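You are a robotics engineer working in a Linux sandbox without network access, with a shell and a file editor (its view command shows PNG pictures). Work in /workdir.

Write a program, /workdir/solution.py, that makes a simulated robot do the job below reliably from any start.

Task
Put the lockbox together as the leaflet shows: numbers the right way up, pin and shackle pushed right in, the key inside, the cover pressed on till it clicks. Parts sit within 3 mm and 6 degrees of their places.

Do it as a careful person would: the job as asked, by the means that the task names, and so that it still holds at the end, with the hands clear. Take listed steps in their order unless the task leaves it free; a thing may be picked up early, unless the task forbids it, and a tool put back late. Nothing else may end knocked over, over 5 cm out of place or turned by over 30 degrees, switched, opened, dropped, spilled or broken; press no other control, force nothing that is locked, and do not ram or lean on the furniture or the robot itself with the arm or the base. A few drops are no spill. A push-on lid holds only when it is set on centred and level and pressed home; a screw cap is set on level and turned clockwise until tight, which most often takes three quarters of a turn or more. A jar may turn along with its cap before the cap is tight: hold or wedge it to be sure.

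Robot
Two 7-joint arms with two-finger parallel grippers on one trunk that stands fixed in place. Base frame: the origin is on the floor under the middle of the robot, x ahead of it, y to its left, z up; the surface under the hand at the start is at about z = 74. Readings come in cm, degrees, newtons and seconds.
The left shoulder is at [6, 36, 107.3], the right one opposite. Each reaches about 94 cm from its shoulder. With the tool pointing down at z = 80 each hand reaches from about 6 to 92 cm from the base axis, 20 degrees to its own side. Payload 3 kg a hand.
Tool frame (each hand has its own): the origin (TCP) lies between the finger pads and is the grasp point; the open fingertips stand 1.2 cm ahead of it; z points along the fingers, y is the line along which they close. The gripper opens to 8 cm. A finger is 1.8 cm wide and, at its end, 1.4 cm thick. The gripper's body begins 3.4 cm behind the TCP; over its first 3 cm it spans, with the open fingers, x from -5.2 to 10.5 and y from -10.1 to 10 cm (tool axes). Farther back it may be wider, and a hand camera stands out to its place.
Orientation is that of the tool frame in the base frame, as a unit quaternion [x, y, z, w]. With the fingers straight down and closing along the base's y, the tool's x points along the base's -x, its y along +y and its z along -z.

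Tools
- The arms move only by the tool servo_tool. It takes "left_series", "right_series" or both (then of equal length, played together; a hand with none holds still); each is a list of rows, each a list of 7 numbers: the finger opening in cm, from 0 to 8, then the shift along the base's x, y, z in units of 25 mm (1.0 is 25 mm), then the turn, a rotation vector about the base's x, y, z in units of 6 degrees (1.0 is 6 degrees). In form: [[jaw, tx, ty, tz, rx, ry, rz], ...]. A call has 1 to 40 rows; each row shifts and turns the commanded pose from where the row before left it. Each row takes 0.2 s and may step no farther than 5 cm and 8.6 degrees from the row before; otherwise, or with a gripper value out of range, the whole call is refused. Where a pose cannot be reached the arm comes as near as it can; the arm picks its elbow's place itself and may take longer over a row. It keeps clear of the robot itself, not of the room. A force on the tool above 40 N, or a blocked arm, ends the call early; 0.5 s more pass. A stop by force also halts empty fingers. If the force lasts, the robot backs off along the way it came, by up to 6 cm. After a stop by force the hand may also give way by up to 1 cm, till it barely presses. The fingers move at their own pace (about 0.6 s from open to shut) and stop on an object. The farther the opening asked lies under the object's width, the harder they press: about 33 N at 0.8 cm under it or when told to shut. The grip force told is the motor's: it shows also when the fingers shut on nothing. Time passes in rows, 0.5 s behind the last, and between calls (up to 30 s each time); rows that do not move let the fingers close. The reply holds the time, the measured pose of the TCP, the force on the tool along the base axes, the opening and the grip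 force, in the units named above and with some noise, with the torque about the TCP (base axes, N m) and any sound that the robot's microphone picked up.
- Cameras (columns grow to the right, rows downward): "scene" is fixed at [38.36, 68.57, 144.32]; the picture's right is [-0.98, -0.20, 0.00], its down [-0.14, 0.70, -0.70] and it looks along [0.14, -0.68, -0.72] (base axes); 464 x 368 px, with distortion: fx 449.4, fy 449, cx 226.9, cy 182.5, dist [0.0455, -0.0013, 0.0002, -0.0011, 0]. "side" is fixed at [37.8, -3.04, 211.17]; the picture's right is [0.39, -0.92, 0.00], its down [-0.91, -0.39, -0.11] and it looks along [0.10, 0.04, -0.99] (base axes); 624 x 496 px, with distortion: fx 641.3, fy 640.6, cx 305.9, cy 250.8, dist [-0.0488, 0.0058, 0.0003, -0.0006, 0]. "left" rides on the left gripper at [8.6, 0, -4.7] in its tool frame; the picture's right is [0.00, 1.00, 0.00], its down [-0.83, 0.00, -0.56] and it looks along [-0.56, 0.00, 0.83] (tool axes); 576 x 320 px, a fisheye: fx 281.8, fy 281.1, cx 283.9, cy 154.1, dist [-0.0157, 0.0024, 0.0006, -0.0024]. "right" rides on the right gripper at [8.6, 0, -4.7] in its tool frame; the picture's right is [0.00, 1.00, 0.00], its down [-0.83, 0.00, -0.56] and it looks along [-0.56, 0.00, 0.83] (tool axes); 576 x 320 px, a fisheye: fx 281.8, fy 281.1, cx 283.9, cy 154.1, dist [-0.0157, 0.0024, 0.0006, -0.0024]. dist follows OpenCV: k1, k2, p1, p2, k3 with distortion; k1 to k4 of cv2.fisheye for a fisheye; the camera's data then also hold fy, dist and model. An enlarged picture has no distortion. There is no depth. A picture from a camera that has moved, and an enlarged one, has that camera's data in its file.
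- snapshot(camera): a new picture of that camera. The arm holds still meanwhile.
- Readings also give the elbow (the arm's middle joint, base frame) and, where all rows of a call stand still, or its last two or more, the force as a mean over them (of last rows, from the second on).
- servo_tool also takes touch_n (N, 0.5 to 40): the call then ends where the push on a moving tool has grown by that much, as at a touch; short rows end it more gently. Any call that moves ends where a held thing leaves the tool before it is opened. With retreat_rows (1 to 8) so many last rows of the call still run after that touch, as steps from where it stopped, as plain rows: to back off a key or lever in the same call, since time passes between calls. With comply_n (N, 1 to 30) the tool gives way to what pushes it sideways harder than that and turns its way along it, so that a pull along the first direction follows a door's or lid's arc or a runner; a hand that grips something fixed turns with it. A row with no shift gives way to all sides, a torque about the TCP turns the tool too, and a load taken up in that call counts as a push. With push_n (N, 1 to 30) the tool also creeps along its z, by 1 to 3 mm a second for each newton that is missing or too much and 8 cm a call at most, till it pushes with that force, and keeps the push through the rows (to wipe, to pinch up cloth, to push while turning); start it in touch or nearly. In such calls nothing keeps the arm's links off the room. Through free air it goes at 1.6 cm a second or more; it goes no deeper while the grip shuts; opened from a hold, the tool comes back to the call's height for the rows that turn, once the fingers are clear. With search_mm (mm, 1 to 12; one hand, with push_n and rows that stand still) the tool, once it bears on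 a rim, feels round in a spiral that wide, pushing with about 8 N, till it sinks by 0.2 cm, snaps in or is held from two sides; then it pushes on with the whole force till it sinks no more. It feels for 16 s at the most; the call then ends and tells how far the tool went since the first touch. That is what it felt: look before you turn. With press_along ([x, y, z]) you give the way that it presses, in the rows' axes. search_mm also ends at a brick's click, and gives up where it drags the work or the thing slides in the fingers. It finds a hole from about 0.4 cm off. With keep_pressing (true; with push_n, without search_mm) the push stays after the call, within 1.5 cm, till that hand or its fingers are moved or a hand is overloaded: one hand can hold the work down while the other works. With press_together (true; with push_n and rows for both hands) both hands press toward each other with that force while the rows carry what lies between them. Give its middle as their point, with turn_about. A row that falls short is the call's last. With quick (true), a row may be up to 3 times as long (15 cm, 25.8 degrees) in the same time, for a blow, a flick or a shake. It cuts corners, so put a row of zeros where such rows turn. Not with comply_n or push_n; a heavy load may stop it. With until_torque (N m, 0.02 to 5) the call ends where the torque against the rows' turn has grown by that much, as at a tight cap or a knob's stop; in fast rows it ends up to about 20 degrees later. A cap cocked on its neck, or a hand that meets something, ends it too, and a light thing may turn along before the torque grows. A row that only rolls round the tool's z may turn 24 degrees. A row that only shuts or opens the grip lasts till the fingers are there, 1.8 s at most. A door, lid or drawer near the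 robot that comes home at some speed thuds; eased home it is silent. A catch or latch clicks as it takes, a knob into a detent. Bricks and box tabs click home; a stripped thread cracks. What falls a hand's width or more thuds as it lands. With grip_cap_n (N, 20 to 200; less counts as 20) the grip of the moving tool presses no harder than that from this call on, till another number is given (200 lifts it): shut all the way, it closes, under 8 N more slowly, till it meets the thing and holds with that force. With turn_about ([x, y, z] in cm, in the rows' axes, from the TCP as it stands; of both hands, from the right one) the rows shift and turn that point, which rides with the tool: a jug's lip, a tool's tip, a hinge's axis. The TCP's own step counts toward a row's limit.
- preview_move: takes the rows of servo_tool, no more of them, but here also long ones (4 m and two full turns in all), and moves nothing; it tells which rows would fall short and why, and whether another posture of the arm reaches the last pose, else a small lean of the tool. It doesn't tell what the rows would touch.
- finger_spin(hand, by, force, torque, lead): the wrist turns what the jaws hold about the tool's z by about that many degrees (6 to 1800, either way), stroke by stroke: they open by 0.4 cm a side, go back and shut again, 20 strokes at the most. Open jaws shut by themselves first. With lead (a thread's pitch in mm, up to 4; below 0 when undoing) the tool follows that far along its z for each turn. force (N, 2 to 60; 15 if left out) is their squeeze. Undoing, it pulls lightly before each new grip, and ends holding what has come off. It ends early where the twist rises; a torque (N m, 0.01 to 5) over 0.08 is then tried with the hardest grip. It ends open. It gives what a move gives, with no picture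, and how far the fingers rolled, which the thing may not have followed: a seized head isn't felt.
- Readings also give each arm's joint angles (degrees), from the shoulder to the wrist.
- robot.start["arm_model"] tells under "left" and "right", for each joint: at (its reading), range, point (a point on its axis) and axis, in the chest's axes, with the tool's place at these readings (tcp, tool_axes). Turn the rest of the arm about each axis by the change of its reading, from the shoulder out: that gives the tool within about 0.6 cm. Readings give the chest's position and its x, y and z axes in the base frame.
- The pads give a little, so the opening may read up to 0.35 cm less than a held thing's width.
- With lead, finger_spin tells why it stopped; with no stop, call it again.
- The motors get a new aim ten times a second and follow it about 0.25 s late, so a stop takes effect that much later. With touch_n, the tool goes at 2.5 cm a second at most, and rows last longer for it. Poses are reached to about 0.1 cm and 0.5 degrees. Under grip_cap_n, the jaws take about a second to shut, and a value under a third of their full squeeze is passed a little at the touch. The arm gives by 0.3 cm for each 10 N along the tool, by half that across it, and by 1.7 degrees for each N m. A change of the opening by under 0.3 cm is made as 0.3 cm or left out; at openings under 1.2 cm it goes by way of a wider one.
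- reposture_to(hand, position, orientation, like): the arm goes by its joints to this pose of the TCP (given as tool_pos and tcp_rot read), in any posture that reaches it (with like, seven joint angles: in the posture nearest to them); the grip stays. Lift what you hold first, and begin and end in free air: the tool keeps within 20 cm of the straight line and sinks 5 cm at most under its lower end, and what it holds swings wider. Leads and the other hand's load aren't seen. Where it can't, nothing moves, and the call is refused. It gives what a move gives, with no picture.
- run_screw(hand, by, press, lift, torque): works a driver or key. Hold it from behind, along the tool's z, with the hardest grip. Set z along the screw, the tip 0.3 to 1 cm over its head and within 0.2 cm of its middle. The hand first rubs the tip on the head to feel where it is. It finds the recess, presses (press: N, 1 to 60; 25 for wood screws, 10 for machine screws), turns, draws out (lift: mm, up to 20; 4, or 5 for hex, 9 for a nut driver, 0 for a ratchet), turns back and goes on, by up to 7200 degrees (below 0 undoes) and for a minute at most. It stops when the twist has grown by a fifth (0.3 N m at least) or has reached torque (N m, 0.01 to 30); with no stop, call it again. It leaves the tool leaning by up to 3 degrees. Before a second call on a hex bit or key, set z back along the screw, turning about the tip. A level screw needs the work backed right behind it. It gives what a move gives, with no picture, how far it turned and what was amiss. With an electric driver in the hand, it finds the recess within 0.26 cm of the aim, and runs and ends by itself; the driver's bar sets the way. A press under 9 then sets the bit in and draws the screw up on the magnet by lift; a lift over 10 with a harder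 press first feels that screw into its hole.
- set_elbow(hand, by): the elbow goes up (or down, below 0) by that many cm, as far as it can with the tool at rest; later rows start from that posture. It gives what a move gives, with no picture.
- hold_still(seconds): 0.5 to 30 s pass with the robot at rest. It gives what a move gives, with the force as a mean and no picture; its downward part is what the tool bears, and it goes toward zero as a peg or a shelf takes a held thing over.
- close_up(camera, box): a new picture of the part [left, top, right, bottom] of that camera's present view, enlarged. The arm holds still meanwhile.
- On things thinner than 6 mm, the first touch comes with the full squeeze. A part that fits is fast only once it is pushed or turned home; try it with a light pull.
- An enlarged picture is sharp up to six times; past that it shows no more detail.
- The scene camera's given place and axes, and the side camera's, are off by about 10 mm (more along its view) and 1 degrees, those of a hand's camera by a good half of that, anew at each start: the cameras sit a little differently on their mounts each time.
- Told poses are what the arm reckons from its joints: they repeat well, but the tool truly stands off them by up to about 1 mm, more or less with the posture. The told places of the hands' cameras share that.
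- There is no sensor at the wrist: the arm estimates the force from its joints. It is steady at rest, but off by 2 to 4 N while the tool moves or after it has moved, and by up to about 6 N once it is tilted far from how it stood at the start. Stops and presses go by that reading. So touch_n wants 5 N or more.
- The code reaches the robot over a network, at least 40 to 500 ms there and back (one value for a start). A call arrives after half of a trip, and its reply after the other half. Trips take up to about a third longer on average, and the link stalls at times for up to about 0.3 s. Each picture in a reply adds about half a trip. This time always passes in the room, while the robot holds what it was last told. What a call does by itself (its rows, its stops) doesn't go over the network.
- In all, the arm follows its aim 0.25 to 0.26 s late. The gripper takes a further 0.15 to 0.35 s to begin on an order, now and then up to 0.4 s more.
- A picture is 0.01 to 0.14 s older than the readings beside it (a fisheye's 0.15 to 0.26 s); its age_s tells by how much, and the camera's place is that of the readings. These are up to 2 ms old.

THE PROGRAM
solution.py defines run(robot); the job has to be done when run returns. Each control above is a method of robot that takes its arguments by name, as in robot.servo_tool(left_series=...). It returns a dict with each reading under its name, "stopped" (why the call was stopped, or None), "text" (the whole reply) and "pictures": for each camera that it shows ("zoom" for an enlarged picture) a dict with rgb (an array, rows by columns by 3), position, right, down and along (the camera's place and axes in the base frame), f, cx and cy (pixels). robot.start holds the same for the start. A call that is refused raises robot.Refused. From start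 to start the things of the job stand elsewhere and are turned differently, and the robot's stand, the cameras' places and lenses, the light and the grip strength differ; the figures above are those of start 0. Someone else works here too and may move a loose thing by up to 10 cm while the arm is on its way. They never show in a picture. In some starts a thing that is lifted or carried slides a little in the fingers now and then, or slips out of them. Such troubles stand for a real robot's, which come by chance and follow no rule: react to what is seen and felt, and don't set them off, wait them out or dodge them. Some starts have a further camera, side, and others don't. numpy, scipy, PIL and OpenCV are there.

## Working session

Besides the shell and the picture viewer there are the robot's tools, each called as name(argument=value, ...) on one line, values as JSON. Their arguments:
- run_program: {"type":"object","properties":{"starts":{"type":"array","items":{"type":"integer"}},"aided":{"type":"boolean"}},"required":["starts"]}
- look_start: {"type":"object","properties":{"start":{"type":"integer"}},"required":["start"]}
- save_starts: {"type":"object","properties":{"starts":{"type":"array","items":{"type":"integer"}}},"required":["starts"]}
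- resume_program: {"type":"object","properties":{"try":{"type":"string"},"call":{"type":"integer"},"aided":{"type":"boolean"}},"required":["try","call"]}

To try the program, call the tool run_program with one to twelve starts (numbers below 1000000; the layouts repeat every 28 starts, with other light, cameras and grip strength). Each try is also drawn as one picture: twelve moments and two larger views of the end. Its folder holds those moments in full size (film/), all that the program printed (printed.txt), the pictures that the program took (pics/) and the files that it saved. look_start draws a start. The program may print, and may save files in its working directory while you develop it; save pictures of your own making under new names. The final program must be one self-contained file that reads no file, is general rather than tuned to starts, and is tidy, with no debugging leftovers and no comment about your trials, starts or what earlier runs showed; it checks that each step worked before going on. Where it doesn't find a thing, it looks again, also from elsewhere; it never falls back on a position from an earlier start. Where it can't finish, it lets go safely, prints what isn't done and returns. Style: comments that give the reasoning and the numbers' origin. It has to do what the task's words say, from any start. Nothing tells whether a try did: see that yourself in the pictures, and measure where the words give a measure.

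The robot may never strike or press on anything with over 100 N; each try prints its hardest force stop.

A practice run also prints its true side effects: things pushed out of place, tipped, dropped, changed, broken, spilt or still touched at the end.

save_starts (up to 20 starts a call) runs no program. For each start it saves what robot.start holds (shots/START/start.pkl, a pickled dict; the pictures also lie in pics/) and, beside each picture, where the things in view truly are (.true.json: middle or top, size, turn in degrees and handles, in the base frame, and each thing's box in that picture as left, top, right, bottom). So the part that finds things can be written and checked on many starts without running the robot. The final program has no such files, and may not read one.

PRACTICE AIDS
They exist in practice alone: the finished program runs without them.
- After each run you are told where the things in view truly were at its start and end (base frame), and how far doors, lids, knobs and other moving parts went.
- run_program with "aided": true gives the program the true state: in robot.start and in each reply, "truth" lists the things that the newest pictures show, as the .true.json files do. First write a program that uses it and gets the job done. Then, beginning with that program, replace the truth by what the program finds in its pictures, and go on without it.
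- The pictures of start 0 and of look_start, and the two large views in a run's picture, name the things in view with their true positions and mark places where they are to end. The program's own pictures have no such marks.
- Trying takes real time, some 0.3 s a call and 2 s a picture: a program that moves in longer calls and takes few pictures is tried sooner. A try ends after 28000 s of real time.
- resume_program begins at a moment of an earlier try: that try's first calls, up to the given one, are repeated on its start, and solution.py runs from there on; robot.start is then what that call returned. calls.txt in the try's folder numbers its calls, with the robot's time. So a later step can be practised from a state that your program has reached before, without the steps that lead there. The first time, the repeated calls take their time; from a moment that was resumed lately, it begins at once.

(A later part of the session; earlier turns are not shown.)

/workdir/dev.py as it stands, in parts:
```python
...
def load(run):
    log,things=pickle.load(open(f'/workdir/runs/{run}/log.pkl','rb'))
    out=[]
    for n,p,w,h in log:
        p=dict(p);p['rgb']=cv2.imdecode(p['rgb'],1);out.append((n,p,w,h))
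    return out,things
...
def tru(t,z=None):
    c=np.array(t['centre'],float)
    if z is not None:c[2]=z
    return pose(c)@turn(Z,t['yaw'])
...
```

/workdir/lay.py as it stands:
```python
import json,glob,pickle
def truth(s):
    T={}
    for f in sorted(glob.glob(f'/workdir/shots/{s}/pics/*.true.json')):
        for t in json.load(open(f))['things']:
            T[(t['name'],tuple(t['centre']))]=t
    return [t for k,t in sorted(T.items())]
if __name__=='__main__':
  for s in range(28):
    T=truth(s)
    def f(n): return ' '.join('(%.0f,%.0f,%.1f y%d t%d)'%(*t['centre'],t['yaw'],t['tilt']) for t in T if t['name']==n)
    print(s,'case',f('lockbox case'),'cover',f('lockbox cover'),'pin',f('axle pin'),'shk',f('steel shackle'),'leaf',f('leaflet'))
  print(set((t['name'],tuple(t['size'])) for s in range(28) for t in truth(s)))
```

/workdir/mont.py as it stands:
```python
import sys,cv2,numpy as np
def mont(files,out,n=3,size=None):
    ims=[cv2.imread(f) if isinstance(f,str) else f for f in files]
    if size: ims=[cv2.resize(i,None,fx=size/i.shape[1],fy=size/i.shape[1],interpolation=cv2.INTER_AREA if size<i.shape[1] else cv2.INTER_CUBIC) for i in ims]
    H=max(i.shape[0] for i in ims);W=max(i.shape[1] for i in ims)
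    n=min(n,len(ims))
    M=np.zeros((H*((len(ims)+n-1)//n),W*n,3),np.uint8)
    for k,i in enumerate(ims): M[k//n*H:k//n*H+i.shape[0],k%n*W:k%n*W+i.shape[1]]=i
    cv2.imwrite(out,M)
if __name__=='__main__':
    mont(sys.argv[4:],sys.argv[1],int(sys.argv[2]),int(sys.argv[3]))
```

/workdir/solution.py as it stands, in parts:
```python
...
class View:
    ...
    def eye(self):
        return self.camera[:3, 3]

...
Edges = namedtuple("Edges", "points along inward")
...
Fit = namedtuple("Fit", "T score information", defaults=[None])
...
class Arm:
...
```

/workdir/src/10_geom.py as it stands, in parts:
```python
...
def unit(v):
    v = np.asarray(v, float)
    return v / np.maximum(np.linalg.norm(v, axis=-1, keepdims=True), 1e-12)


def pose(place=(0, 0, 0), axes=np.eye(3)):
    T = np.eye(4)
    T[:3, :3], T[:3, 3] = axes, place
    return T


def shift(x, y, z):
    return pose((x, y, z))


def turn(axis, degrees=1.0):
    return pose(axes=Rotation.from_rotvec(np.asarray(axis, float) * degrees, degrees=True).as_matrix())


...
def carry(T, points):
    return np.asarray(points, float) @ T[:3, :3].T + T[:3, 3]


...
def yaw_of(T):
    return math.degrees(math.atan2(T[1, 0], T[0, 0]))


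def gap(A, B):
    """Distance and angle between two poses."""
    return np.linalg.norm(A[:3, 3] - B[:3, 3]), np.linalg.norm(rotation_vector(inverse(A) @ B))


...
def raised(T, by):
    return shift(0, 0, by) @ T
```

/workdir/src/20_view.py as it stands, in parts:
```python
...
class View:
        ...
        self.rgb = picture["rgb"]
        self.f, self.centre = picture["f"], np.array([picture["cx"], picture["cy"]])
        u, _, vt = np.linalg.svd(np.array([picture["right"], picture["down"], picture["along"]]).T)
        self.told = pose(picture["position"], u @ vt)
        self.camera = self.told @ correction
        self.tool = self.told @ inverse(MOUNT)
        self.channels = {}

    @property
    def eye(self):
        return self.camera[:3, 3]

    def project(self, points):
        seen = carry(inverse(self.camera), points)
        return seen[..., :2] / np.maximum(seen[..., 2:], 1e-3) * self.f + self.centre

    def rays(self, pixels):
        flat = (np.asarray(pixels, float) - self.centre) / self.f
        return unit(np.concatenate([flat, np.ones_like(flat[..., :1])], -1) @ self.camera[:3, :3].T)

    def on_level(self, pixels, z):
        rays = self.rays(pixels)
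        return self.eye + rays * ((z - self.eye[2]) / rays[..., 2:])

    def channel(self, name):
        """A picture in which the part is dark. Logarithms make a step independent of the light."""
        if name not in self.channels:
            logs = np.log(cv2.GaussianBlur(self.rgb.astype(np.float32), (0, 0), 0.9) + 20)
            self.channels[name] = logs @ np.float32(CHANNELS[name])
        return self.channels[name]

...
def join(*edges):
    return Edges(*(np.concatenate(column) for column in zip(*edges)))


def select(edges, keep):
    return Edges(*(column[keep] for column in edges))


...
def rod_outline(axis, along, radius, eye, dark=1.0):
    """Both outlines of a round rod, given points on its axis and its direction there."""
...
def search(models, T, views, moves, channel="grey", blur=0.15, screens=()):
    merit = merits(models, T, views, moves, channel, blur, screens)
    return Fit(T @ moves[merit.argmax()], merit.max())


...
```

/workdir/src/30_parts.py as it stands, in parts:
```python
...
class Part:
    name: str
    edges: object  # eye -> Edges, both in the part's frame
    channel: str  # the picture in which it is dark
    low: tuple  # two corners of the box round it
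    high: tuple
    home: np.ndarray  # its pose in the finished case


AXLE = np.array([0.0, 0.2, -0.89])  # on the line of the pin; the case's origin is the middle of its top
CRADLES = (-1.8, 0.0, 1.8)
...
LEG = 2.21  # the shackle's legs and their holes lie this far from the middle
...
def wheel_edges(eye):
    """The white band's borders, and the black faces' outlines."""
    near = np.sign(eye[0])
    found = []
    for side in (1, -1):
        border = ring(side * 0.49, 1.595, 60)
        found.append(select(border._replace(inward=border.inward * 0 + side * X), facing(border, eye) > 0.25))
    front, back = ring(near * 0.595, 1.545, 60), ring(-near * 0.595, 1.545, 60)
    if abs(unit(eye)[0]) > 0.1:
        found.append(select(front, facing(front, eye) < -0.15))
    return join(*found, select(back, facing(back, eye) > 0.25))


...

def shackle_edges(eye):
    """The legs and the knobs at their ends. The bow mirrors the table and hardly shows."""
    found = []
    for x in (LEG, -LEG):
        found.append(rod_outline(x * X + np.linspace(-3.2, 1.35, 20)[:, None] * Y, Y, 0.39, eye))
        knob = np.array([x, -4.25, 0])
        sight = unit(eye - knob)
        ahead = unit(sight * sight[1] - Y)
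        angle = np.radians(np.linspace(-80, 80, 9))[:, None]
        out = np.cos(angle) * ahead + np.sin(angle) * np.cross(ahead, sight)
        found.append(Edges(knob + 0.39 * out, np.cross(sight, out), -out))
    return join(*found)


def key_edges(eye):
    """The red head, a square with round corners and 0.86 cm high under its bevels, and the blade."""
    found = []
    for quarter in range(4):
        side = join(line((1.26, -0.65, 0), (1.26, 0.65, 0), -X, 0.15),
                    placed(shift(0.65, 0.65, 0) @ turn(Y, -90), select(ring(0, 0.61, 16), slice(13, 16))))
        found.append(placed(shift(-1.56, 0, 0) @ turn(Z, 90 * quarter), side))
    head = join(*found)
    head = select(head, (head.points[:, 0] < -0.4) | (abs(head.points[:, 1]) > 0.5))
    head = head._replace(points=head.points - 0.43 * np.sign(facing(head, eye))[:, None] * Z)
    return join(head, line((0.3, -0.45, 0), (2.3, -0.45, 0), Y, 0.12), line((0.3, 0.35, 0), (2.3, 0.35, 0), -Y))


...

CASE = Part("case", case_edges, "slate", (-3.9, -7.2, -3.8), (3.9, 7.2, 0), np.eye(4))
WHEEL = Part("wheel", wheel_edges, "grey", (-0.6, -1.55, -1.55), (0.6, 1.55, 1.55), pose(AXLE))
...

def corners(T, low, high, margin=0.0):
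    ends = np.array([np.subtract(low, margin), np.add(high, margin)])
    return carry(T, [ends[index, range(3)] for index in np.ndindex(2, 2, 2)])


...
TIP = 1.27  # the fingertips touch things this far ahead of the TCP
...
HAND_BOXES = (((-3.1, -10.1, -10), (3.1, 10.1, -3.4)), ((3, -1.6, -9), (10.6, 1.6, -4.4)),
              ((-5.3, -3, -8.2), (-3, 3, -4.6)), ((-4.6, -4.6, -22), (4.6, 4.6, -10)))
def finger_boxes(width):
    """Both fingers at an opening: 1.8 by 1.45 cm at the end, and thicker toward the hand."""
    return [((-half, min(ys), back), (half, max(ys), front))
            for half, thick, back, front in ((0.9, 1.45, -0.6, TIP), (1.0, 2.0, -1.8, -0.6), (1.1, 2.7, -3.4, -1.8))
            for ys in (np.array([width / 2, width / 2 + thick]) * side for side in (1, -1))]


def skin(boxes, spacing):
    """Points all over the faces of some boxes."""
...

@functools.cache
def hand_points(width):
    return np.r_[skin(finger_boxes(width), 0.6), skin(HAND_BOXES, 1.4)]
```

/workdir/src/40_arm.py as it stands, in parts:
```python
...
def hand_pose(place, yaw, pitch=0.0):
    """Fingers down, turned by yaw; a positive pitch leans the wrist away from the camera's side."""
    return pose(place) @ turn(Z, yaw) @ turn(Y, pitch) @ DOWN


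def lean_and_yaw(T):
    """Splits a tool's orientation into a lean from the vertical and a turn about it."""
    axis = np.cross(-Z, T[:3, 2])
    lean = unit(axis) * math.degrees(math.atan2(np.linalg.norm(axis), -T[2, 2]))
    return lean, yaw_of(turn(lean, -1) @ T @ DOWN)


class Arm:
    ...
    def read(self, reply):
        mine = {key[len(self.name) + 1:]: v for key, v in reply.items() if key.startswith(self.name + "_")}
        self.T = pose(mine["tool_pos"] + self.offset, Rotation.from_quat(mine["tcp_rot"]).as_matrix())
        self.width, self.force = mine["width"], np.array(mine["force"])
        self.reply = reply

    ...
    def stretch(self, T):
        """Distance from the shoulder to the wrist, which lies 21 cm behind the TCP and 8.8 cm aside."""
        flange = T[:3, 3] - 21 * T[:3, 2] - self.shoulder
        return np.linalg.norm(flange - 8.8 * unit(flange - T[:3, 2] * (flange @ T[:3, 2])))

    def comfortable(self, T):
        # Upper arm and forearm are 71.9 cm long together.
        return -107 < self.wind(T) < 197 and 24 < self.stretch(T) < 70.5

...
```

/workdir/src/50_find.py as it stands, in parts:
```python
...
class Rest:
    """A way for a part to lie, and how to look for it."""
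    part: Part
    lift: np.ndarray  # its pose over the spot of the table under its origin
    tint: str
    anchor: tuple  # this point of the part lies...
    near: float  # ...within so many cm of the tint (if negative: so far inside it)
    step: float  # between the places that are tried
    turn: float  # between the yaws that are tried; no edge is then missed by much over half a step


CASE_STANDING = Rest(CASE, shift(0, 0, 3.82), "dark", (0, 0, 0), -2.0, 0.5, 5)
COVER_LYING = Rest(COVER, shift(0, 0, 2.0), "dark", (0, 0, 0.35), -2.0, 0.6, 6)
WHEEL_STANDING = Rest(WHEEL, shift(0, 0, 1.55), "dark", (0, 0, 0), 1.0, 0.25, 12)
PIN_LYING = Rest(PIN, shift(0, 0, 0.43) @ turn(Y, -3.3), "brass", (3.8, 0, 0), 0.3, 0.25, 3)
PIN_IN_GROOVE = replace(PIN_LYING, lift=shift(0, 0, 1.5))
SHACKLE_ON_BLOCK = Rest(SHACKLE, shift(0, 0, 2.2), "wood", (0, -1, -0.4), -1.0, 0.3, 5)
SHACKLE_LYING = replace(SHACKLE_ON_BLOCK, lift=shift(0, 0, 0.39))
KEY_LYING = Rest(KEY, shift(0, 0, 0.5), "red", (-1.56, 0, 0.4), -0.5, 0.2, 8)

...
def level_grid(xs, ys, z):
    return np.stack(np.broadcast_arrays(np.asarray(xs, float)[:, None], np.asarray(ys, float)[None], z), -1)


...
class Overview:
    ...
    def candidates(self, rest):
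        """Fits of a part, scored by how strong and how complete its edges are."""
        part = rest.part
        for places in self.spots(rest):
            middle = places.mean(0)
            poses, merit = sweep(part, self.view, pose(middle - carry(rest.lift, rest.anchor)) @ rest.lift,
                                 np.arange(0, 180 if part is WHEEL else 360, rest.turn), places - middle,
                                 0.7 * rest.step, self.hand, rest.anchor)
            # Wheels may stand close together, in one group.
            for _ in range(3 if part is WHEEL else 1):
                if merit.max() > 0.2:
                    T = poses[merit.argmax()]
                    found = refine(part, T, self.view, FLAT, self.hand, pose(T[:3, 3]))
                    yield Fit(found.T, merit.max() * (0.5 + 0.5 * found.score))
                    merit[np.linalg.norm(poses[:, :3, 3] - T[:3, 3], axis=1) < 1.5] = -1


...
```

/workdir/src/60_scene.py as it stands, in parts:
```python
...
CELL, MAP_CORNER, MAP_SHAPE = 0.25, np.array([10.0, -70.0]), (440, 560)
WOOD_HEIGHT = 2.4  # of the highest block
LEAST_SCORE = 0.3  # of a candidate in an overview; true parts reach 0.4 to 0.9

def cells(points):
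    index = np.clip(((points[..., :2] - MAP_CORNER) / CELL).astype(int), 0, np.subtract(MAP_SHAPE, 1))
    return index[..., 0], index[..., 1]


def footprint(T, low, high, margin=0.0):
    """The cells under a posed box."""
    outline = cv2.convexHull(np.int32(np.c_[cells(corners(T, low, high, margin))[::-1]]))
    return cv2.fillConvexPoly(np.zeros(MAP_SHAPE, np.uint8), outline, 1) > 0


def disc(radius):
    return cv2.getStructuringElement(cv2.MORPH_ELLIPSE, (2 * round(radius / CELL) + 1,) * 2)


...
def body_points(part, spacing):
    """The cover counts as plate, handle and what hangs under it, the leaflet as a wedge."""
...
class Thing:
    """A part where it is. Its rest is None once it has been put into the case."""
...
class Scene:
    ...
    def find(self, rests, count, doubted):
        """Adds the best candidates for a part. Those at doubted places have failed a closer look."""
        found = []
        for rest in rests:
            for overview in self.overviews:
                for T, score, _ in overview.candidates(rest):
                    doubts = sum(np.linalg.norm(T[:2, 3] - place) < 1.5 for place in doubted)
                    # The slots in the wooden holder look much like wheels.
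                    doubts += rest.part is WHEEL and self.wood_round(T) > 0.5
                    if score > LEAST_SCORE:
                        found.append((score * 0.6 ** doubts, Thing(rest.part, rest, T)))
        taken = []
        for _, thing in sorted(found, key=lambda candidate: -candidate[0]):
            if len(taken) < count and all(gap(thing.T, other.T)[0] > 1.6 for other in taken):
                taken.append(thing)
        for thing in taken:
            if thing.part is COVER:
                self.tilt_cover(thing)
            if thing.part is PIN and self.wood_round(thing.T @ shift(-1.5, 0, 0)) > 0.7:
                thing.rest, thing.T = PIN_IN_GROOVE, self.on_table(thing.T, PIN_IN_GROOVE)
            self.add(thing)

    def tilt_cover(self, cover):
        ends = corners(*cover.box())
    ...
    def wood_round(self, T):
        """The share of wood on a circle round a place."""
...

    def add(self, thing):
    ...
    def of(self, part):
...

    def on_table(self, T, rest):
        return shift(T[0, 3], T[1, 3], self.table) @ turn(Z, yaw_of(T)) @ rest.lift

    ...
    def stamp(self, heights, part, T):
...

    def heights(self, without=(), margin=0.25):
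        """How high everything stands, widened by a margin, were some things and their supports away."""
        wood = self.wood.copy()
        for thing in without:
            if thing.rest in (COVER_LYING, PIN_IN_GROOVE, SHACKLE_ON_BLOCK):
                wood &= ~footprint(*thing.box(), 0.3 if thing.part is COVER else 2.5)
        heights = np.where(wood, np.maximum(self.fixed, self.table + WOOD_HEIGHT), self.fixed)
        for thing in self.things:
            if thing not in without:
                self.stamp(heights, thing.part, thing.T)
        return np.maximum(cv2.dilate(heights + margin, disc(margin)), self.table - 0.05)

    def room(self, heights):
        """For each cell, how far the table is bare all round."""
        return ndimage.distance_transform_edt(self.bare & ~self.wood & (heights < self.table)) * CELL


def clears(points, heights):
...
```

View /workdir/v/m.png

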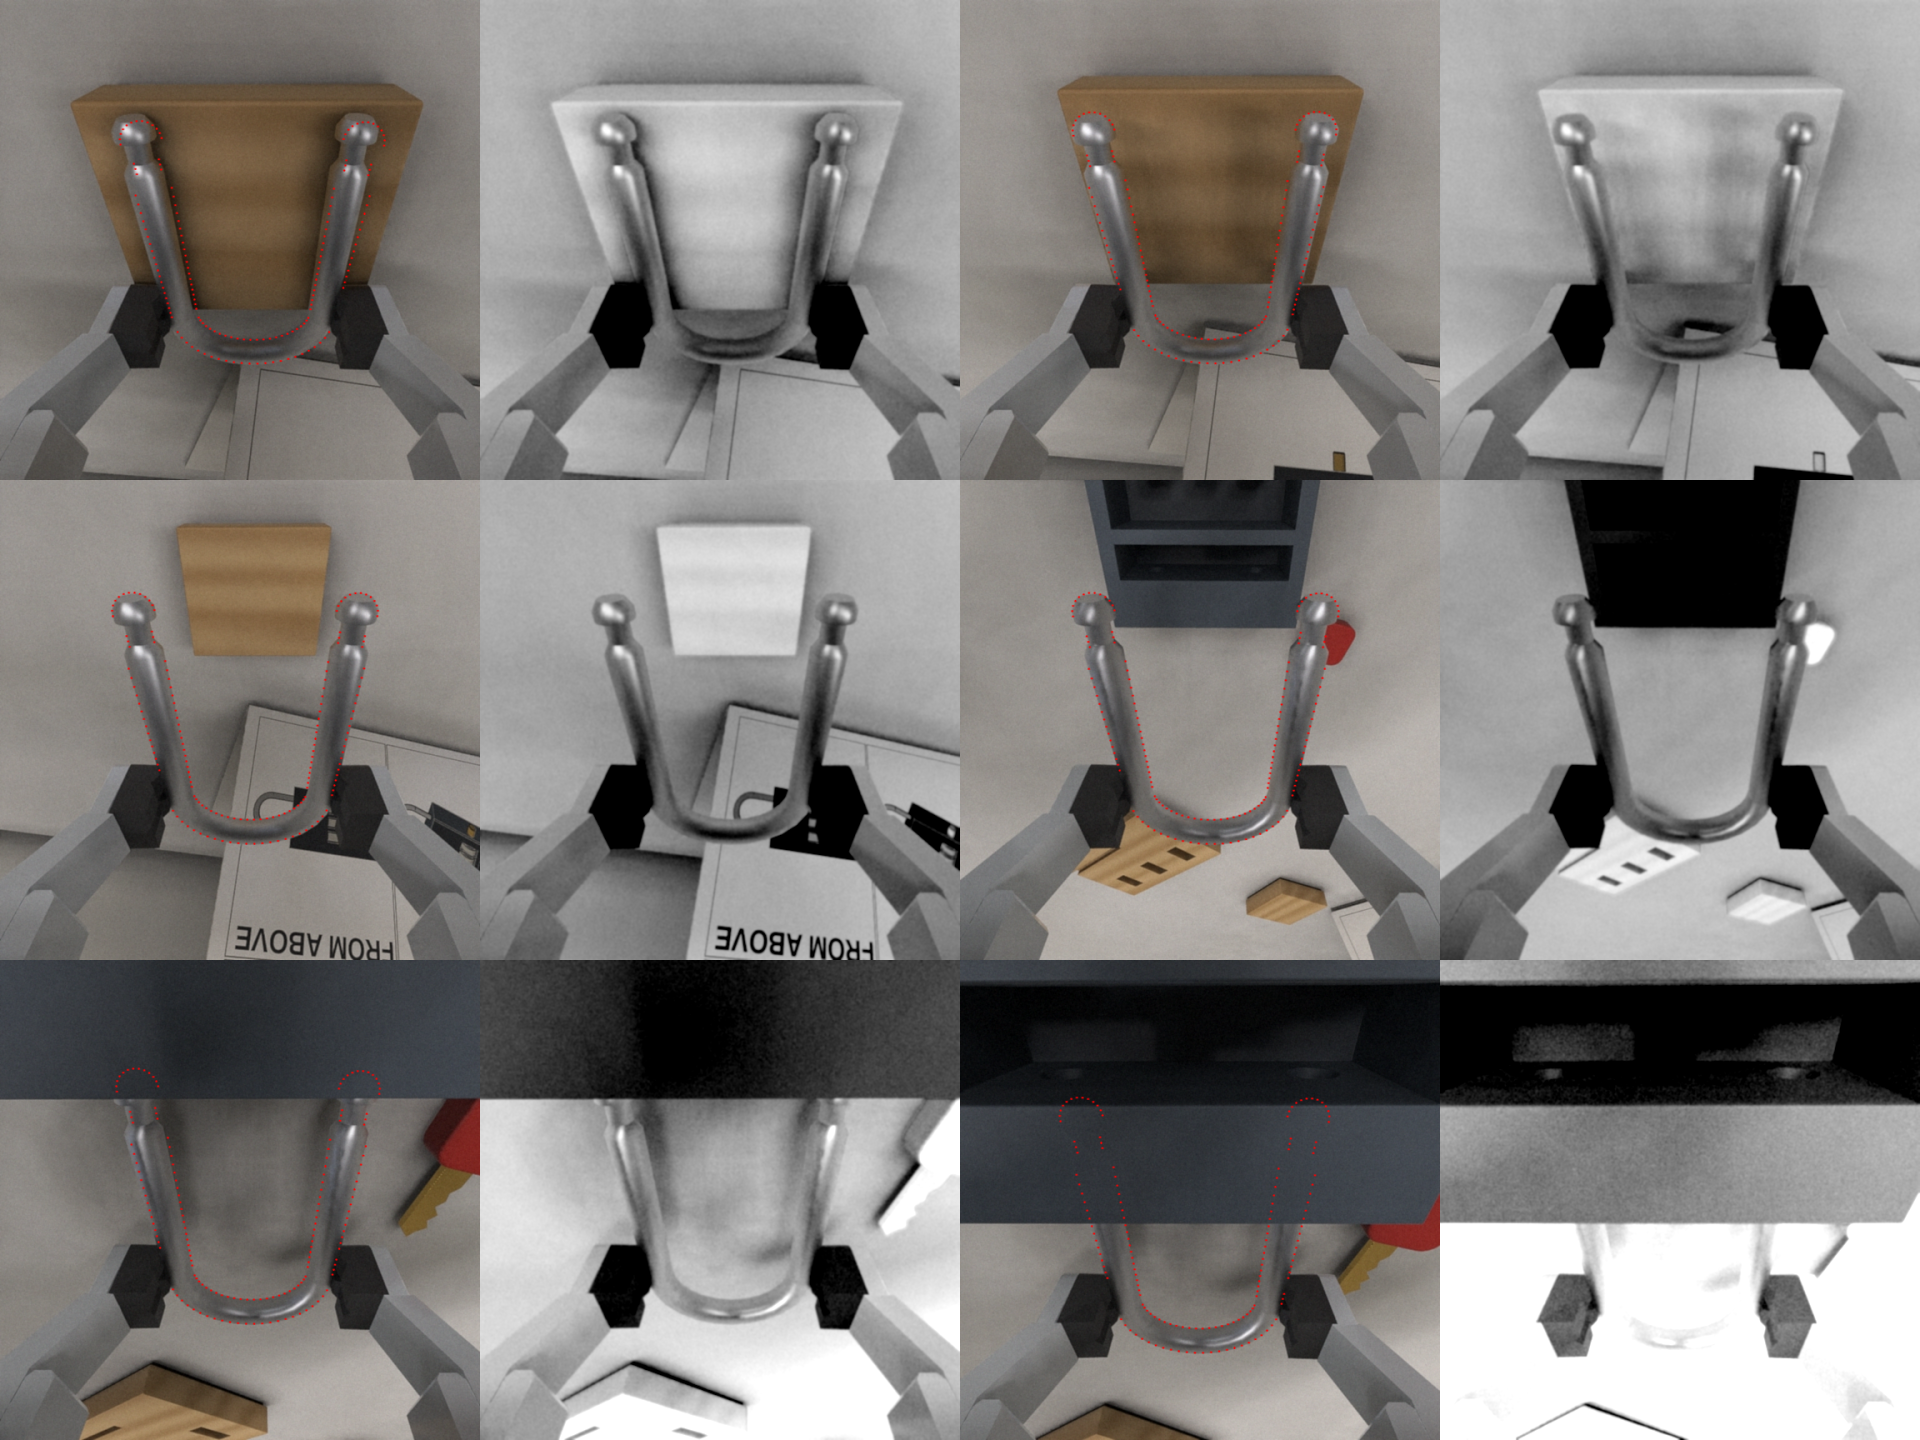

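```bash
cd /workdir && python3 - <<'E'
p='src/30_parts.py';s=open(p).read()
a=s.index("def shackle_edges");b=s.index("def key_edges")
s=s[:a]+'''def shackle_edges(eye):
    """The bow, and the legs with their necks and knobs."""
    angle = np.radians(np.linspace(10, 170, 24))[:, None]
    out = np.cos(angle) * X + np.sin(angle) * Y
    found = [rod_outline(1.9 * Y + LEG * out, np.cross(Z, out), 0.39, eye)]
    for x in (LEG, -LEG):
        found += [rod_outline(x * X + np.linspace(-3.1, 1.6, 20)[:, None] * Y, Y, 0.39, eye),
                  rod_outline(x * X + np.linspace(-3.85, -3.6, 3)[:, None] * Y, Y, 0.25, eye)]
        knob = np.array([x, -4.3, 0])
        sight = unit(eye - knob)
        ahead = unit(sight * sight[1] - Y)
        angle = np.radians(np.linspace(-90, 90, 13))[:, None]
        out = np.cos(angle) * ahead + np.sin(angle) * np.cross(ahead, sight)
        found.append(Edges(knob + 0.39 * out, np.cross(sight, out), -out))
    return join(*found)


'''+s[b:]
s=s.replace("    home: np.ndarray  # its pose in the finished case\n","")
a=s.index('CASE = Part(');b=s.index("def corners")
s=s[:a]+'''CASE = Part("case", case_edges, "slate", (-3.9, -7.2, -3.8), (3.9, 7.2, 0))
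WHEEL = Part("wheel", wheel_edges, "grey", (-0.6, -1.55, -1.55), (0.6, 1.55, 1.55))
PIN = Part("pin", pin_edges, "brass", (-4.55, -0.65, -0.65), (4.55, 0.65, 0.65))
SHACKLE = Part("shackle", shackle_edges, "grey", (-2.65, -4.65, -0.4), (2.65, 4.5, 0.4))
KEY = Part("key", key_edges, "warm", (-2.8, -1.3, -0.5), (2.8, 1.3, 0.5))
COVER = Part("cover", cover_edges, "slate", (-3.9, -7.2, -1.5), (3.9, 7.2, 1.55))
LEAFLET = Part("leaflet", leaflet_edges, "grey", (-21, 0, 0), (21, 19.5, 26.5))


'''+s[b:]
s=s.replace('''@functools.cache
def hand_points(width):
    return np.r_[skin(finger_boxes(width), 0.6), skin(HAND_BOXES, 1.4)]
''','''HAND_POINTS = skin(HAND_BOXES, 1.4)


@functools.cache
def finger_points(width):
    return skin(finger_boxes(width), 0.6)
''')
open(p,'w').write(s)

p='src/50_find.py';s=open(p).read()
s=s.replace('''    turn: float  # between the yaws that are tried; no edge is then missed by much over half a step
''','''    turn: float  # between the yaws that are tried; no edge is then missed by much over half a step
    guise: Part = None  # how the part looks there, if not as it does in the hand

    @property
    def looks(self):
        return self.guise or self.part
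''')
s=s.replace('''SHACKLE_ON_BLOCK = Rest(SHACKLE, shift(0, 0, 2.2), "wood", (0, -1, -0.4), -1.0, 0.3, 5)
SHACKLE_LYING = replace(SHACKLE_ON_BLOCK, lift=shift(0, 0, 0.39))
''','''# Steel mirrors what it lies on and has a shadow beside it: on wood only its colour tells it apart,
# and on the table either side of its outline may be the darker one.
SHACKLE_ON_BLOCK = Rest(SHACKLE, shift(0, 0, 2.2), "wood", (0, -1, -0.4), -1.0, 0.3, 5, replace(
    SHACKLE, channel="steel", edges=lambda eye: (lambda e: select(e, e.points[:, 1] < 1.6))(shackle_edges(eye))))
SHACKLE_LYING = Rest(SHACKLE, shift(0, 0, 0.39), "dark", (0, 4.1, 0), 0.3, 0.3, 5, replace(
    SHACKLE, edges=lambda eye: (lambda e: e._replace(inward=0 * e.inward))(shackle_edges(eye))))
''')
s=s.replace('''WHEEL_STANDING =''','''COVER_ON_TABLE = replace(COVER_LYING, lift=shift(0, 0, 1.5))
WHEEL_STANDING =''',1)
s=s.replace('''        part = rest.part
        for places in self.spots(rest):''','''        part = rest.looks
        for places in self.spots(rest):''')
s=s.replace('''                    yield Fit(found.T, merit.max() * (0.5 + 0.5 * found.score))
''','''                    sharp = search(part.edges, found.T, [self.view], np.eye(4)[None], part.channel, 0.08, self.hand)
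                    yield Fit(found.T, sharp.score * (0.5 + 0.5 * found.score))
''')
open(p,'w').write(s)

p='src/60_scene.py';s=open(p).read()
s=s.replace("LEAST_SCORE = 0.3  # of a candidate in an overview; true parts reach 0.4 to 0.9","LEAST_SCORE = 0.25  # of a candidate in an overview; true parts reach 0.3 to 0.9")
s=s.replace('''        found = []
        for rest in rests:''','''        found, heights = [], self.heights()
        for rest in rests:''')
s=s.replace('''                    # The slots in the wooden holder look much like wheels.
                    doubts += rest.part is WHEEL and self.wood_round(T) > 0.5
''','''                    # The slots in the wooden holder and the borders of dark things look much like wheels.
                    doubts += rest.part is WHEEL and heights[cells(T[:3, 3])] > self.table
''')
s=s.replace('''            self.add(thing)

    def tilt''','''            thing.found = score
            self.add(thing)

    def tilt''') if 0 else s
a=s.index("    def heights(");b=s.index("    def room(")
s=s[:a]+'''    def heights(self, without=(), margin=0.25, unpropped=None):
        """How high everything stands, widened by a margin, were some things and one's support away."""
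        wood = self.wood
        if unpropped and unpropped.rest in (COVER_LYING, PIN_IN_GROOVE, SHACKLE_ON_BLOCK):
            wood = wood & ~footprint(*unpropped.box(), 0.3 if unpropped.part is COVER else 2.5)
        heights = np.where(wood, np.maximum(self.fixed, self.table + WOOD_HEIGHT), self.fixed)
        for thing in self.things:
            if thing not in without:
                self.stamp(heights, thing.part, thing.T)
        return np.maximum(cv2.dilate(heights + margin, disc(margin)), self.table - 0.05)

'''+s[b:]
open(p,'w').write(s)
E
cat > src/70_plan.py <<'E'


# ---------------------------------------------------------------------------
# Planning: which arm takes what, in which grip, and where it goes
# ---------------------------------------------------------------------------

HOVER = 8.0  # from this far above a grip the camera has the part in the middle of its picture
ELBOW_ROOM = 3.0  # left round what is set down: a finger and its way to open


@dataclass(frozen=True, eq=False)
class Grip:
    G: np.ndarray  # the tool's pose in the part's frame
    width: float  # of the part between the pads
    opening: float
    cost: float  # 0 if the part can go into the case in this grip


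def grips(at, yaws, width, opening, cost=0):
    """Upright grips with the TCP at `at`, and leaning ones whose fingertips come just as far down."""
    for yaw in yaws:
        for lean in (0, 12, -12, 24, -24, 36, -36):
            rise = TIP * (math.cos(math.radians(lean)) - 1) + 0.9 * abs(math.sin(math.radians(lean)))
            yield Grip(at @ hand_pose((0, 0, rise), yaw, lean), width, opening, cost + abs(lean) / 12)


# The pin is taken by its head, so far out that the fingers clear the case when it is home.
PIN_HEAD = shift(4.15, 0, 0) @ turn(Y, 3.3) @ shift(0, 0, 0.7)

GRIPS = {
    CASE: [*grips(shift(0, 0.3, -1.2), (90, -90), 7.8, 8.0)],
    # Between the case's other wheels there is room for the fingers only on a wheel's rim.
    WHEEL: [*grips(shift(0, 0, 0.65), (0, 180), 3.0, 4.6), *grips(shift(0, 0, 0.4), (90, -90), 1.2, 2.8, 1)],
    # Pin and shackle go in with the camera on the case's side, where it sees both.
    PIN: [*grips(PIN_HEAD, (0,), 1.2, 3.0), *grips(PIN_HEAD, (180,), 1.2, 3.0, 1)],
    SHACKLE: [*grips(shift(0, 1.2, 0.9), (90,), 5.1, 6.8), *grips(shift(0, 1.2, 0.9), (-90,), 5.1, 6.8, 1),
              *grips(shift(0, -0.5, 0.9), (90, -90), 5.1, 6.8, 1), *grips(shift(0, -2.2, 0.9), (90, -90), 5.1, 6.8, 2)],
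    KEY: [*grips(shift(-1.56, 0, 1.15), (0, 180), 2.5, 4.2)],
    COVER: [*grips(shift(0, -2.67, 1.75), (0, 180), 1.25, 3.6)],
}
ON_TABLE = {rest.part: rest for rest in
            (CASE_STANDING, WHEEL_STANDING, PIN_LYING, SHACKLE_LYING, KEY_LYING, COVER_ON_TABLE)}


@dataclass(frozen=True, eq=False)
class Step:
    name: str
    part: Part
    home: np.ndarray  # the part's pose in the finished case
    station: tuple  # from there to where it is held while it and the case are measured
    way: np.ndarray = None  # from there to where a part that is pushed in from the side starts

    def at(self, C, offset=(0, 0, 0)):
        return C @ pose(offset) @ self.home


# In the leaflet's order. Pin and shackle start with their tips 0.5 cm before the wall.
STEPS = [*(Step(f"wheel {k + 1}", WHEEL, pose(AXLE + x * X), (0, 0, 5)) for k, x in enumerate(CRADLES)),
         Step("pin", PIN, pose(AXLE + 0.85 * X), (4, 0, 7), 8.1 * X),
         Step("shackle", SHACKLE, shift(0, 8.36, -1.82), (0, 0, 8), 4.0 * Y),
         Step("key", KEY, shift(0, -5.1, -1.25), (0, 0, 7)),
         Step("cover", COVER, np.eye(4), (0, 0, 10))]

# place: where the thing is to be set down on the table, or None if it goes into the case.
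Move = namedtuple("Move", "cost thing arm grip place")


def has_room(arm, T, opening, heights, for_fingers=None):
    """Whether a hand can come down to a pose."""
    return (arm.comfortable(T) and arm.comfortable(raised(T, HOVER)) and clears(carry(T, HAND_POINTS), heights)
            and clears(carry(T, finger_points(opening)), heights if for_fingers is None else for_fingers))


def cheapest(moves):
    return min(moves, key=lambda move: move.cost, default=None)


class Planner:
    """Finds the next move for the steps that are left. It moves nothing."""

    def __init__(self, arms, scene, steps, mishaps):
        self.arms, self.scene, self.steps, self.mishaps = arms, scene, steps, mishaps
        # By the time of a step, the parts of the earlier ones no longer lie about.
        self.spaces, gone = {}, [thing for thing in scene.things if thing.part is CASE or not thing.rest]
        for step in steps:
            gone = gone + scene.of(step.part)
            self.spaces[step] = scene.heights(gone)

    def cost(self, arm, T):
        """An arm likes a pose in the middle of its reach, and none at which something went wrong."""
        gaps = [gap(T, where) for who, where in self.mishaps if who is arm]
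        return abs(arm.stretch(T) - 45) / 50 + 1.5 * sum(distance < 1.5 and angle < 8 for distance, angle in gaps)

    def picks(self, thing, without=()):
        if self.scene.covered(thing, without):
            return []
        heights, beside = self.scene.heights(without), self.scene.heights([thing, *without], unpropped=thing)
        return [Move(grip.cost + self.cost(arm, thing.T @ grip.G), thing, arm, grip, None)
                for arm in self.arms for grip in GRIPS[thing.part]
                if has_room(arm, thing.T @ grip.G, grip.opening, heights, beside)]

    def fitters(self, step, C):
        """The arms and grips with which a step can be done on a case at C."""
        heights = self.spaces[step]
        poses = [step.at(C)] if step.way is None else [step.at(C, step.way * s) for s in (1, 0, 0.5, 0.25, 0.75)]
        if not all(self.scene.top[cells(T[:3, 3])] and clears(carry(T, body_points(step.part, 0.5)), heights)
                   for T in poses):
            return []
        return [(arm, grip) for arm in self.arms for grip in GRIPS[step.part]
                if not grip.cost and all(has_room(arm, T @ grip.G, grip.opening, heights) for T in poses)]

    def site_cost(self, C, picks):
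        """How many parts would have to change grips for a case at C; None if a step can't be done there."""
        cost = 0
        for step in sorted(self.steps, key=lambda step: step.way is None):
            fitters = self.fitters(step, C)
            if not fitters:
                return None
            cost += sum(not any((move.arm, move.grip) in fitters for move in moves)
                        for thing, moves in picks.items() if thing.part is step.part) / (3 if step.part is WHEEL else 1)
        return cost

    def places(self, thing, near):
        """Poses on bare table with room all round, the nearest first; the ways into the case stay free."""
        scene, rest = self.scene, ON_TABLE[thing.part]
        heights = scene.heights([thing] if thing.part is not CASE else scene.box())
        for step in self.steps:
            if step.way is not None and thing.part is not CASE:
                heights[footprint(step.at(scene.case.T, step.way), step.part.low, step.part.high)] = np.inf
        room, outline = scene.room(heights), body_points(thing.part, 1.0)
        spots = level_grid(range(30, 72, 2), range(-40, 41, 2), scene.table).reshape(-1, 3)
        turns = [turn(Z, yaw_of(thing.T) + yaw) @ rest.lift for yaw in sorted(range(-180, 180, 15), key=abs)]
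        for spot in sorted(spots, key=lambda spot: np.linalg.norm(spot[:2] - near)):
            if room[cells(spot)] > ELBOW_ROOM:
                for T in (pose(spot) @ turned for turned in turns):
                    if room[cells(carry(T, outline))].min() > ELBOW_ROOM:
                        yield T

    def relocation(self, thing, near, judge=lambda T: 0):
        """The best way to set a thing down elsewhere; judge gives a place's cost, or None if it won't do."""
        picks, moves = sorted(self.picks(thing), key=lambda move: move.cost), []
        heights = self.scene.heights([thing] if thing.part is not CASE else self.scene.box())
        for T in self.places(thing, near) if picks else ():
            cost = judge(T)
            pick = None if cost is None else next(
                (m for m in picks if has_room(m.arm, T @ m.grip.G, m.grip.opening, heights)), None)
            if pick:
                cost += self.cost(pick.arm, T @ pick.grip.G) + np.linalg.norm(T[:2, 3] - near) / 20
                moves.append(pick._replace(cost=pick.cost + cost, place=T))
                if len(moves) == 60:
                    break
        return cheapest(moves)

    def clearing(self, thing):
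        """A way to move a neighbour that keeps the fingers from a thing."""
        for other in sorted(self.scene.things, key=lambda other: gap(other.T, thing.T)[0]):
            if other.rest and other is not thing and self.picks(thing, [other]):
                move = self.case_move() if other.part is CASE else self.aside(other)
                if move:
                    return move
        return None

    def aside(self, thing):
        """A way to set a thing down well clear of where it is."""
        taken = footprint(*thing.box(), ELBOW_ROOM)
        return self.relocation(thing, np.array([45.0, thing.T[1, 3]]), lambda T: (
            None if taken[cells(carry(T, body_points(thing.part, 1.0)))].any() else 0))

    def case_move(self):
        picks = {thing: self.picks(thing, [self.scene.case]) for thing in self.scene.things if thing.rest}
        # Both arms work well in front of the robot's middle.
        return self.relocation(self.scene.case, np.array([44.0, 0.0]), lambda C: self.site_cost(C, picks))

    def next_move(self):
        case, step = self.scene.case, self.steps[0]
        if self.site_cost(case.T, {}) is None:
            return self.case_move() or self.clearing(case)
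        things, fitters = self.scene.of(step.part), self.fitters(step, case.T)
        direct = cheapest(move._replace(cost=move.cost + self.cost(move.arm, step.at(case.T) @ move.grip.G))
                          for thing in things for move in self.picks(thing) if (move.arm, move.grip) in fitters)
        if direct and direct.cost < 3:
            return direct
        for thing in things:
            heights = self.scene.heights([thing])
            move = self.relocation(thing, np.array([48.0, (thing.T[1, 3] + case.T[1, 3]) / 2]), lambda T: min(
                (self.cost(arm, T @ grip.G) for arm, grip in fitters
                 if has_room(arm, T @ grip.G, grip.opening, heights)), default=None))
            if move:
                return move
        return direct or next(filter(None, map(self.clearing, things)), None)
E
python3 - <<'E'
p='/workdir/src/60_scene.py';s=open(p).read()
s=s.replace('''    def on_table(self''','''    @property
    def case(self):
        return next(iter(self.of(CASE)), None)

    def box(self):
        """The case and what is in it."""
        return [thing for thing in self.things if thing.part is CASE or not thing.rest]

    def covered(self, thing, without):
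        """Whether the cover lies on a thing."""
        inner = carry(thing.T, 0.8 * body_points(thing.part, 0.5))
        return any(footprint(*cover.box())[cells(inner)].any() and cover.T[2, 3] > thing.T[2, 3]
                   for cover in self.of(COVER) if cover is not thing and cover not in without)

    def on_table(self''')
open(p,'w').write(s)
E
cat > p1.py <<'E'
from dev import *
import time,types
def fake(s):
    th=truth(s);sc=Scene.__new__(Scene);sc.table=74.;sc.things=[];sc.overviews=[]
    sc.fixed=np.full(MAP_SHAPE,-np.inf);sc.wood=np.zeros(MAP_SHAPE,bool)
    sc.top=np.zeros(MAP_SHAPE,bool);sc.top[int((EDGE.get(s%14,25)-10)/.25):]=True;sc.bare=sc.top.copy()
    for t in th:
        n=t['name'];c=t['centre'];T=tru(t);sz=np.array(t['size'])
        if n=='leaflet': sc.stamp(sc.fixed,LEAFLET,shift(c[0],c[1],74)@turn(Z,t['yaw'])@shift(0,-9.65,0))
        elif 'block' in n or 'holder' in n: sc.wood|=footprint(T,-sz/2,sz/2)
        elif 'cover' in n: sc.things.append(Thing(COVER,COVER_LYING,T))
        else:
            rest={'lockbox case':CASE_STANDING,'number wheel':WHEEL_STANDING,'axle pin':PIN_IN_GROOVE if c[2]>75 else PIN_LYING,'steel shackle':SHACKLE_ON_BLOCK,'door key':KEY_LYING}[n]
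            sc.things.append(Thing(rest.part,rest,sc.on_table(T,rest)))
    return sc
EDGE=dict(enumerate([23,23,18,28,18,33,23,23,28,23,18,23,28,18]))
def desc(m):
    l,y=lean_and_yaw(m.grip.G)
    return '%s:%s%s%s'%(m.thing.part.name[:3],m.arm.name[0].upper(),'' if not m.grip.cost else '(c%d)'%m.grip.cost,'' if m.place is None else '->(%d,%d,%d)'%(*m.place[:2,3],yaw_of(m.place)))
if __name__=='__main__':
  for s in range(int(sys.argv[1]),28,int(sys.argv[2])):
    rb=types.SimpleNamespace(start=pickle.load(open('shots/%d/start.pkl'%s,'rb')));arms=[Arm(rb,'left'),Arm(rb,'right')]
    sc=fake(s);steps=list(STEPS);out=[];t0=time.time();c0=sc.case.T
    for k in range(16):
        if not steps: break
        if not sc.of(steps[0].part): out.append('no '+steps[0].name);steps.pop(0);continue
        m=Planner(arms,sc,steps,[]).next_move()
        if not m: out.append('STUCK '+steps[0].name);break
        out.append(desc(m))
        if m.place is None: m.thing.rest=None;m.thing.T=steps.pop(0).at(sc.case.T)
        else: m.thing.rest=ON_TABLE[m.thing.part];m.thing.T=m.place
    print(s,'%.0fs (%d,%d,%d)'%(time.time()-t0,*c0[:2,3],yaw_of(c0)),*out,flush=True)
E
export OMP_NUM_THREADS=1; (python3 p1.py 0 2 & python3 p1.py 1 2; wait) 2>&1 | sort -n
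```

```text
0 0s (60,0,89) whe:R whe:R whe:L->(50,10,-40) whe:L pin:R sha:R STUCK key
1 1s (69,14,99) cas:L->(44,0,99) whe:L whe:R whe:L pin:R sha:R cov:L->(40,30,22) key:L cov:L
2 1s (64,7,-59) cas:L->(40,-6,91) whe:L whe:R(c1)->(46,-16,13) whe:L whe:L(c1)->(48,4,-157) whe:L pin:R sha:R key:L cov:L
3 1s (78,6,-64) cas:L->(42,0,-154) whe:R whe:R whe:L pin:R sha:R(c1)->(36,-12,33) sha:L key:R cov:L
4 0s (40,-6,37) whe:R whe:L whe:L pin:R sha:R key:L cov:L
5 1s (63,16,180) whe:R->(48,-6,111) whe:L whe:R whe:L(c1)->(48,10,179) whe:L pin:R sha:R(c2)->(48,-4,29) sha:L key:L cov:L
6 0s (75,12,66) whe:L whe:L whe:R->(48,-4,-80) whe:L pin:R->(48,-6,126) pin:L sha:R->(48,2,82) sha:L key:L cov:L
7 0s (42,-1,163) whe:L whe:L whe:L pin:R(c1)->(48,-16,37) pin:R sha:R->(58,4,94) sha:L key:L cov:L
8 1s (75,-3,161) cas:R->(44,0,-49) whe:R whe:L whe:R pin:R sha:R(c2)->(50,-12,34) sha:R key:L cov:L
9 0s (49,3,-104) whe:L whe:L whe:R pin:R->(48,-14,16) pin:L sha:R cov:L->(40,22,-19) key:L cov:R
10 0s (42,-19,169) whe:R whe:R whe:R pin:L(c1)->(48,-8,155) pin:L sha:R->(48,-6,73) sha:L key:L cov:L
11 0s (58,9,-26) whe:R whe:L(c1)->(48,8,-149) whe:L whe:L pin:L sha:R->(48,0,53) sha:L STUCK key
12 1s (69,14,-4) cas:L->(44,0,-139) whe:L whe:L whe:L(c1)->(48,8,29) whe:L pin:L sha:R(c1)->(54,6,-121) sha:R key:L cov:L
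13 1s (68,-3,-89) cas:R->(40,2,0) whe:R whe:R whe:R pin:R sha:R key:L cov:L
14 1s (71,4,-109) cas:L->(44,0,-140) whe:L whe:R whe:L(c3)->(50,8,-27) whe:L pin:L sha:R(c2)->(42,-14,53) sha:R key:L cov:L
15 0s (44,-6,-151) whe:R whe:L whe:R(c1)->(52,-4,-152) whe:R pin:L sha:R key:L cov:L
16 1s (71,7,170) cas:L->(44,0,-130) whe:R whe:L whe:L pin:R sha:R key:L cov:L
17 0s (55,7,-31) whe:R whe:R whe:L(c1)->(50,16,-159) whe:L pin:L sha:R->(46,-2,-140) sha:L key:L cov:L
18 1s (72,0,79) cas:L->(44,-2,19) whe:L(c1)->(50,6,42) whe:L whe:R(c1)->(54,-6,22) whe:R whe:R(c1)->(52,-12,-106) whe:R pin:R sha:R key:L cov:L
19 0s (55,-1,96) whe:R whe:R whe:R(c2)->(42,4,-116) whe:R pin:R sha:R key:L cov:L
20 1s (72,4,-166) cas:L->(42,4,-46) whe:R whe:R whe:L pin:R sha:R key:L cov:L
21 0s (60,-7,103) whe:R whe:R whe:L pin:R sha:R(c1)->(44,-2,108) sha:R key:R cov:L
22 1s (74,15,15) cas:L->(42,2,-45) whe:R whe:R whe:R pin:R sha:R key:L cov:L
23 1s (65,14,-102) cas:L->(40,-4,138) whe:L whe:L whe:L pin:R sha:R key:L cov:L
24 0s (54,1,129) whe:R whe:R STUCK wheel 3
25 1s (74,-2,-111) cas:R->(44,0,-51) whe:R whe:R whe:R pin:R sha:R key:L cov:L
26 1s (72,3,-13) cas:L->(44,0,-149) whe:L whe:L whe:L(c1)->(48,10,-151) whe:L pin:L sha:R key:L cov:L
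27 1s (70,11,116) cas:L->(44,0,-94) whe:R whe:R whe:R STUCK pin
```

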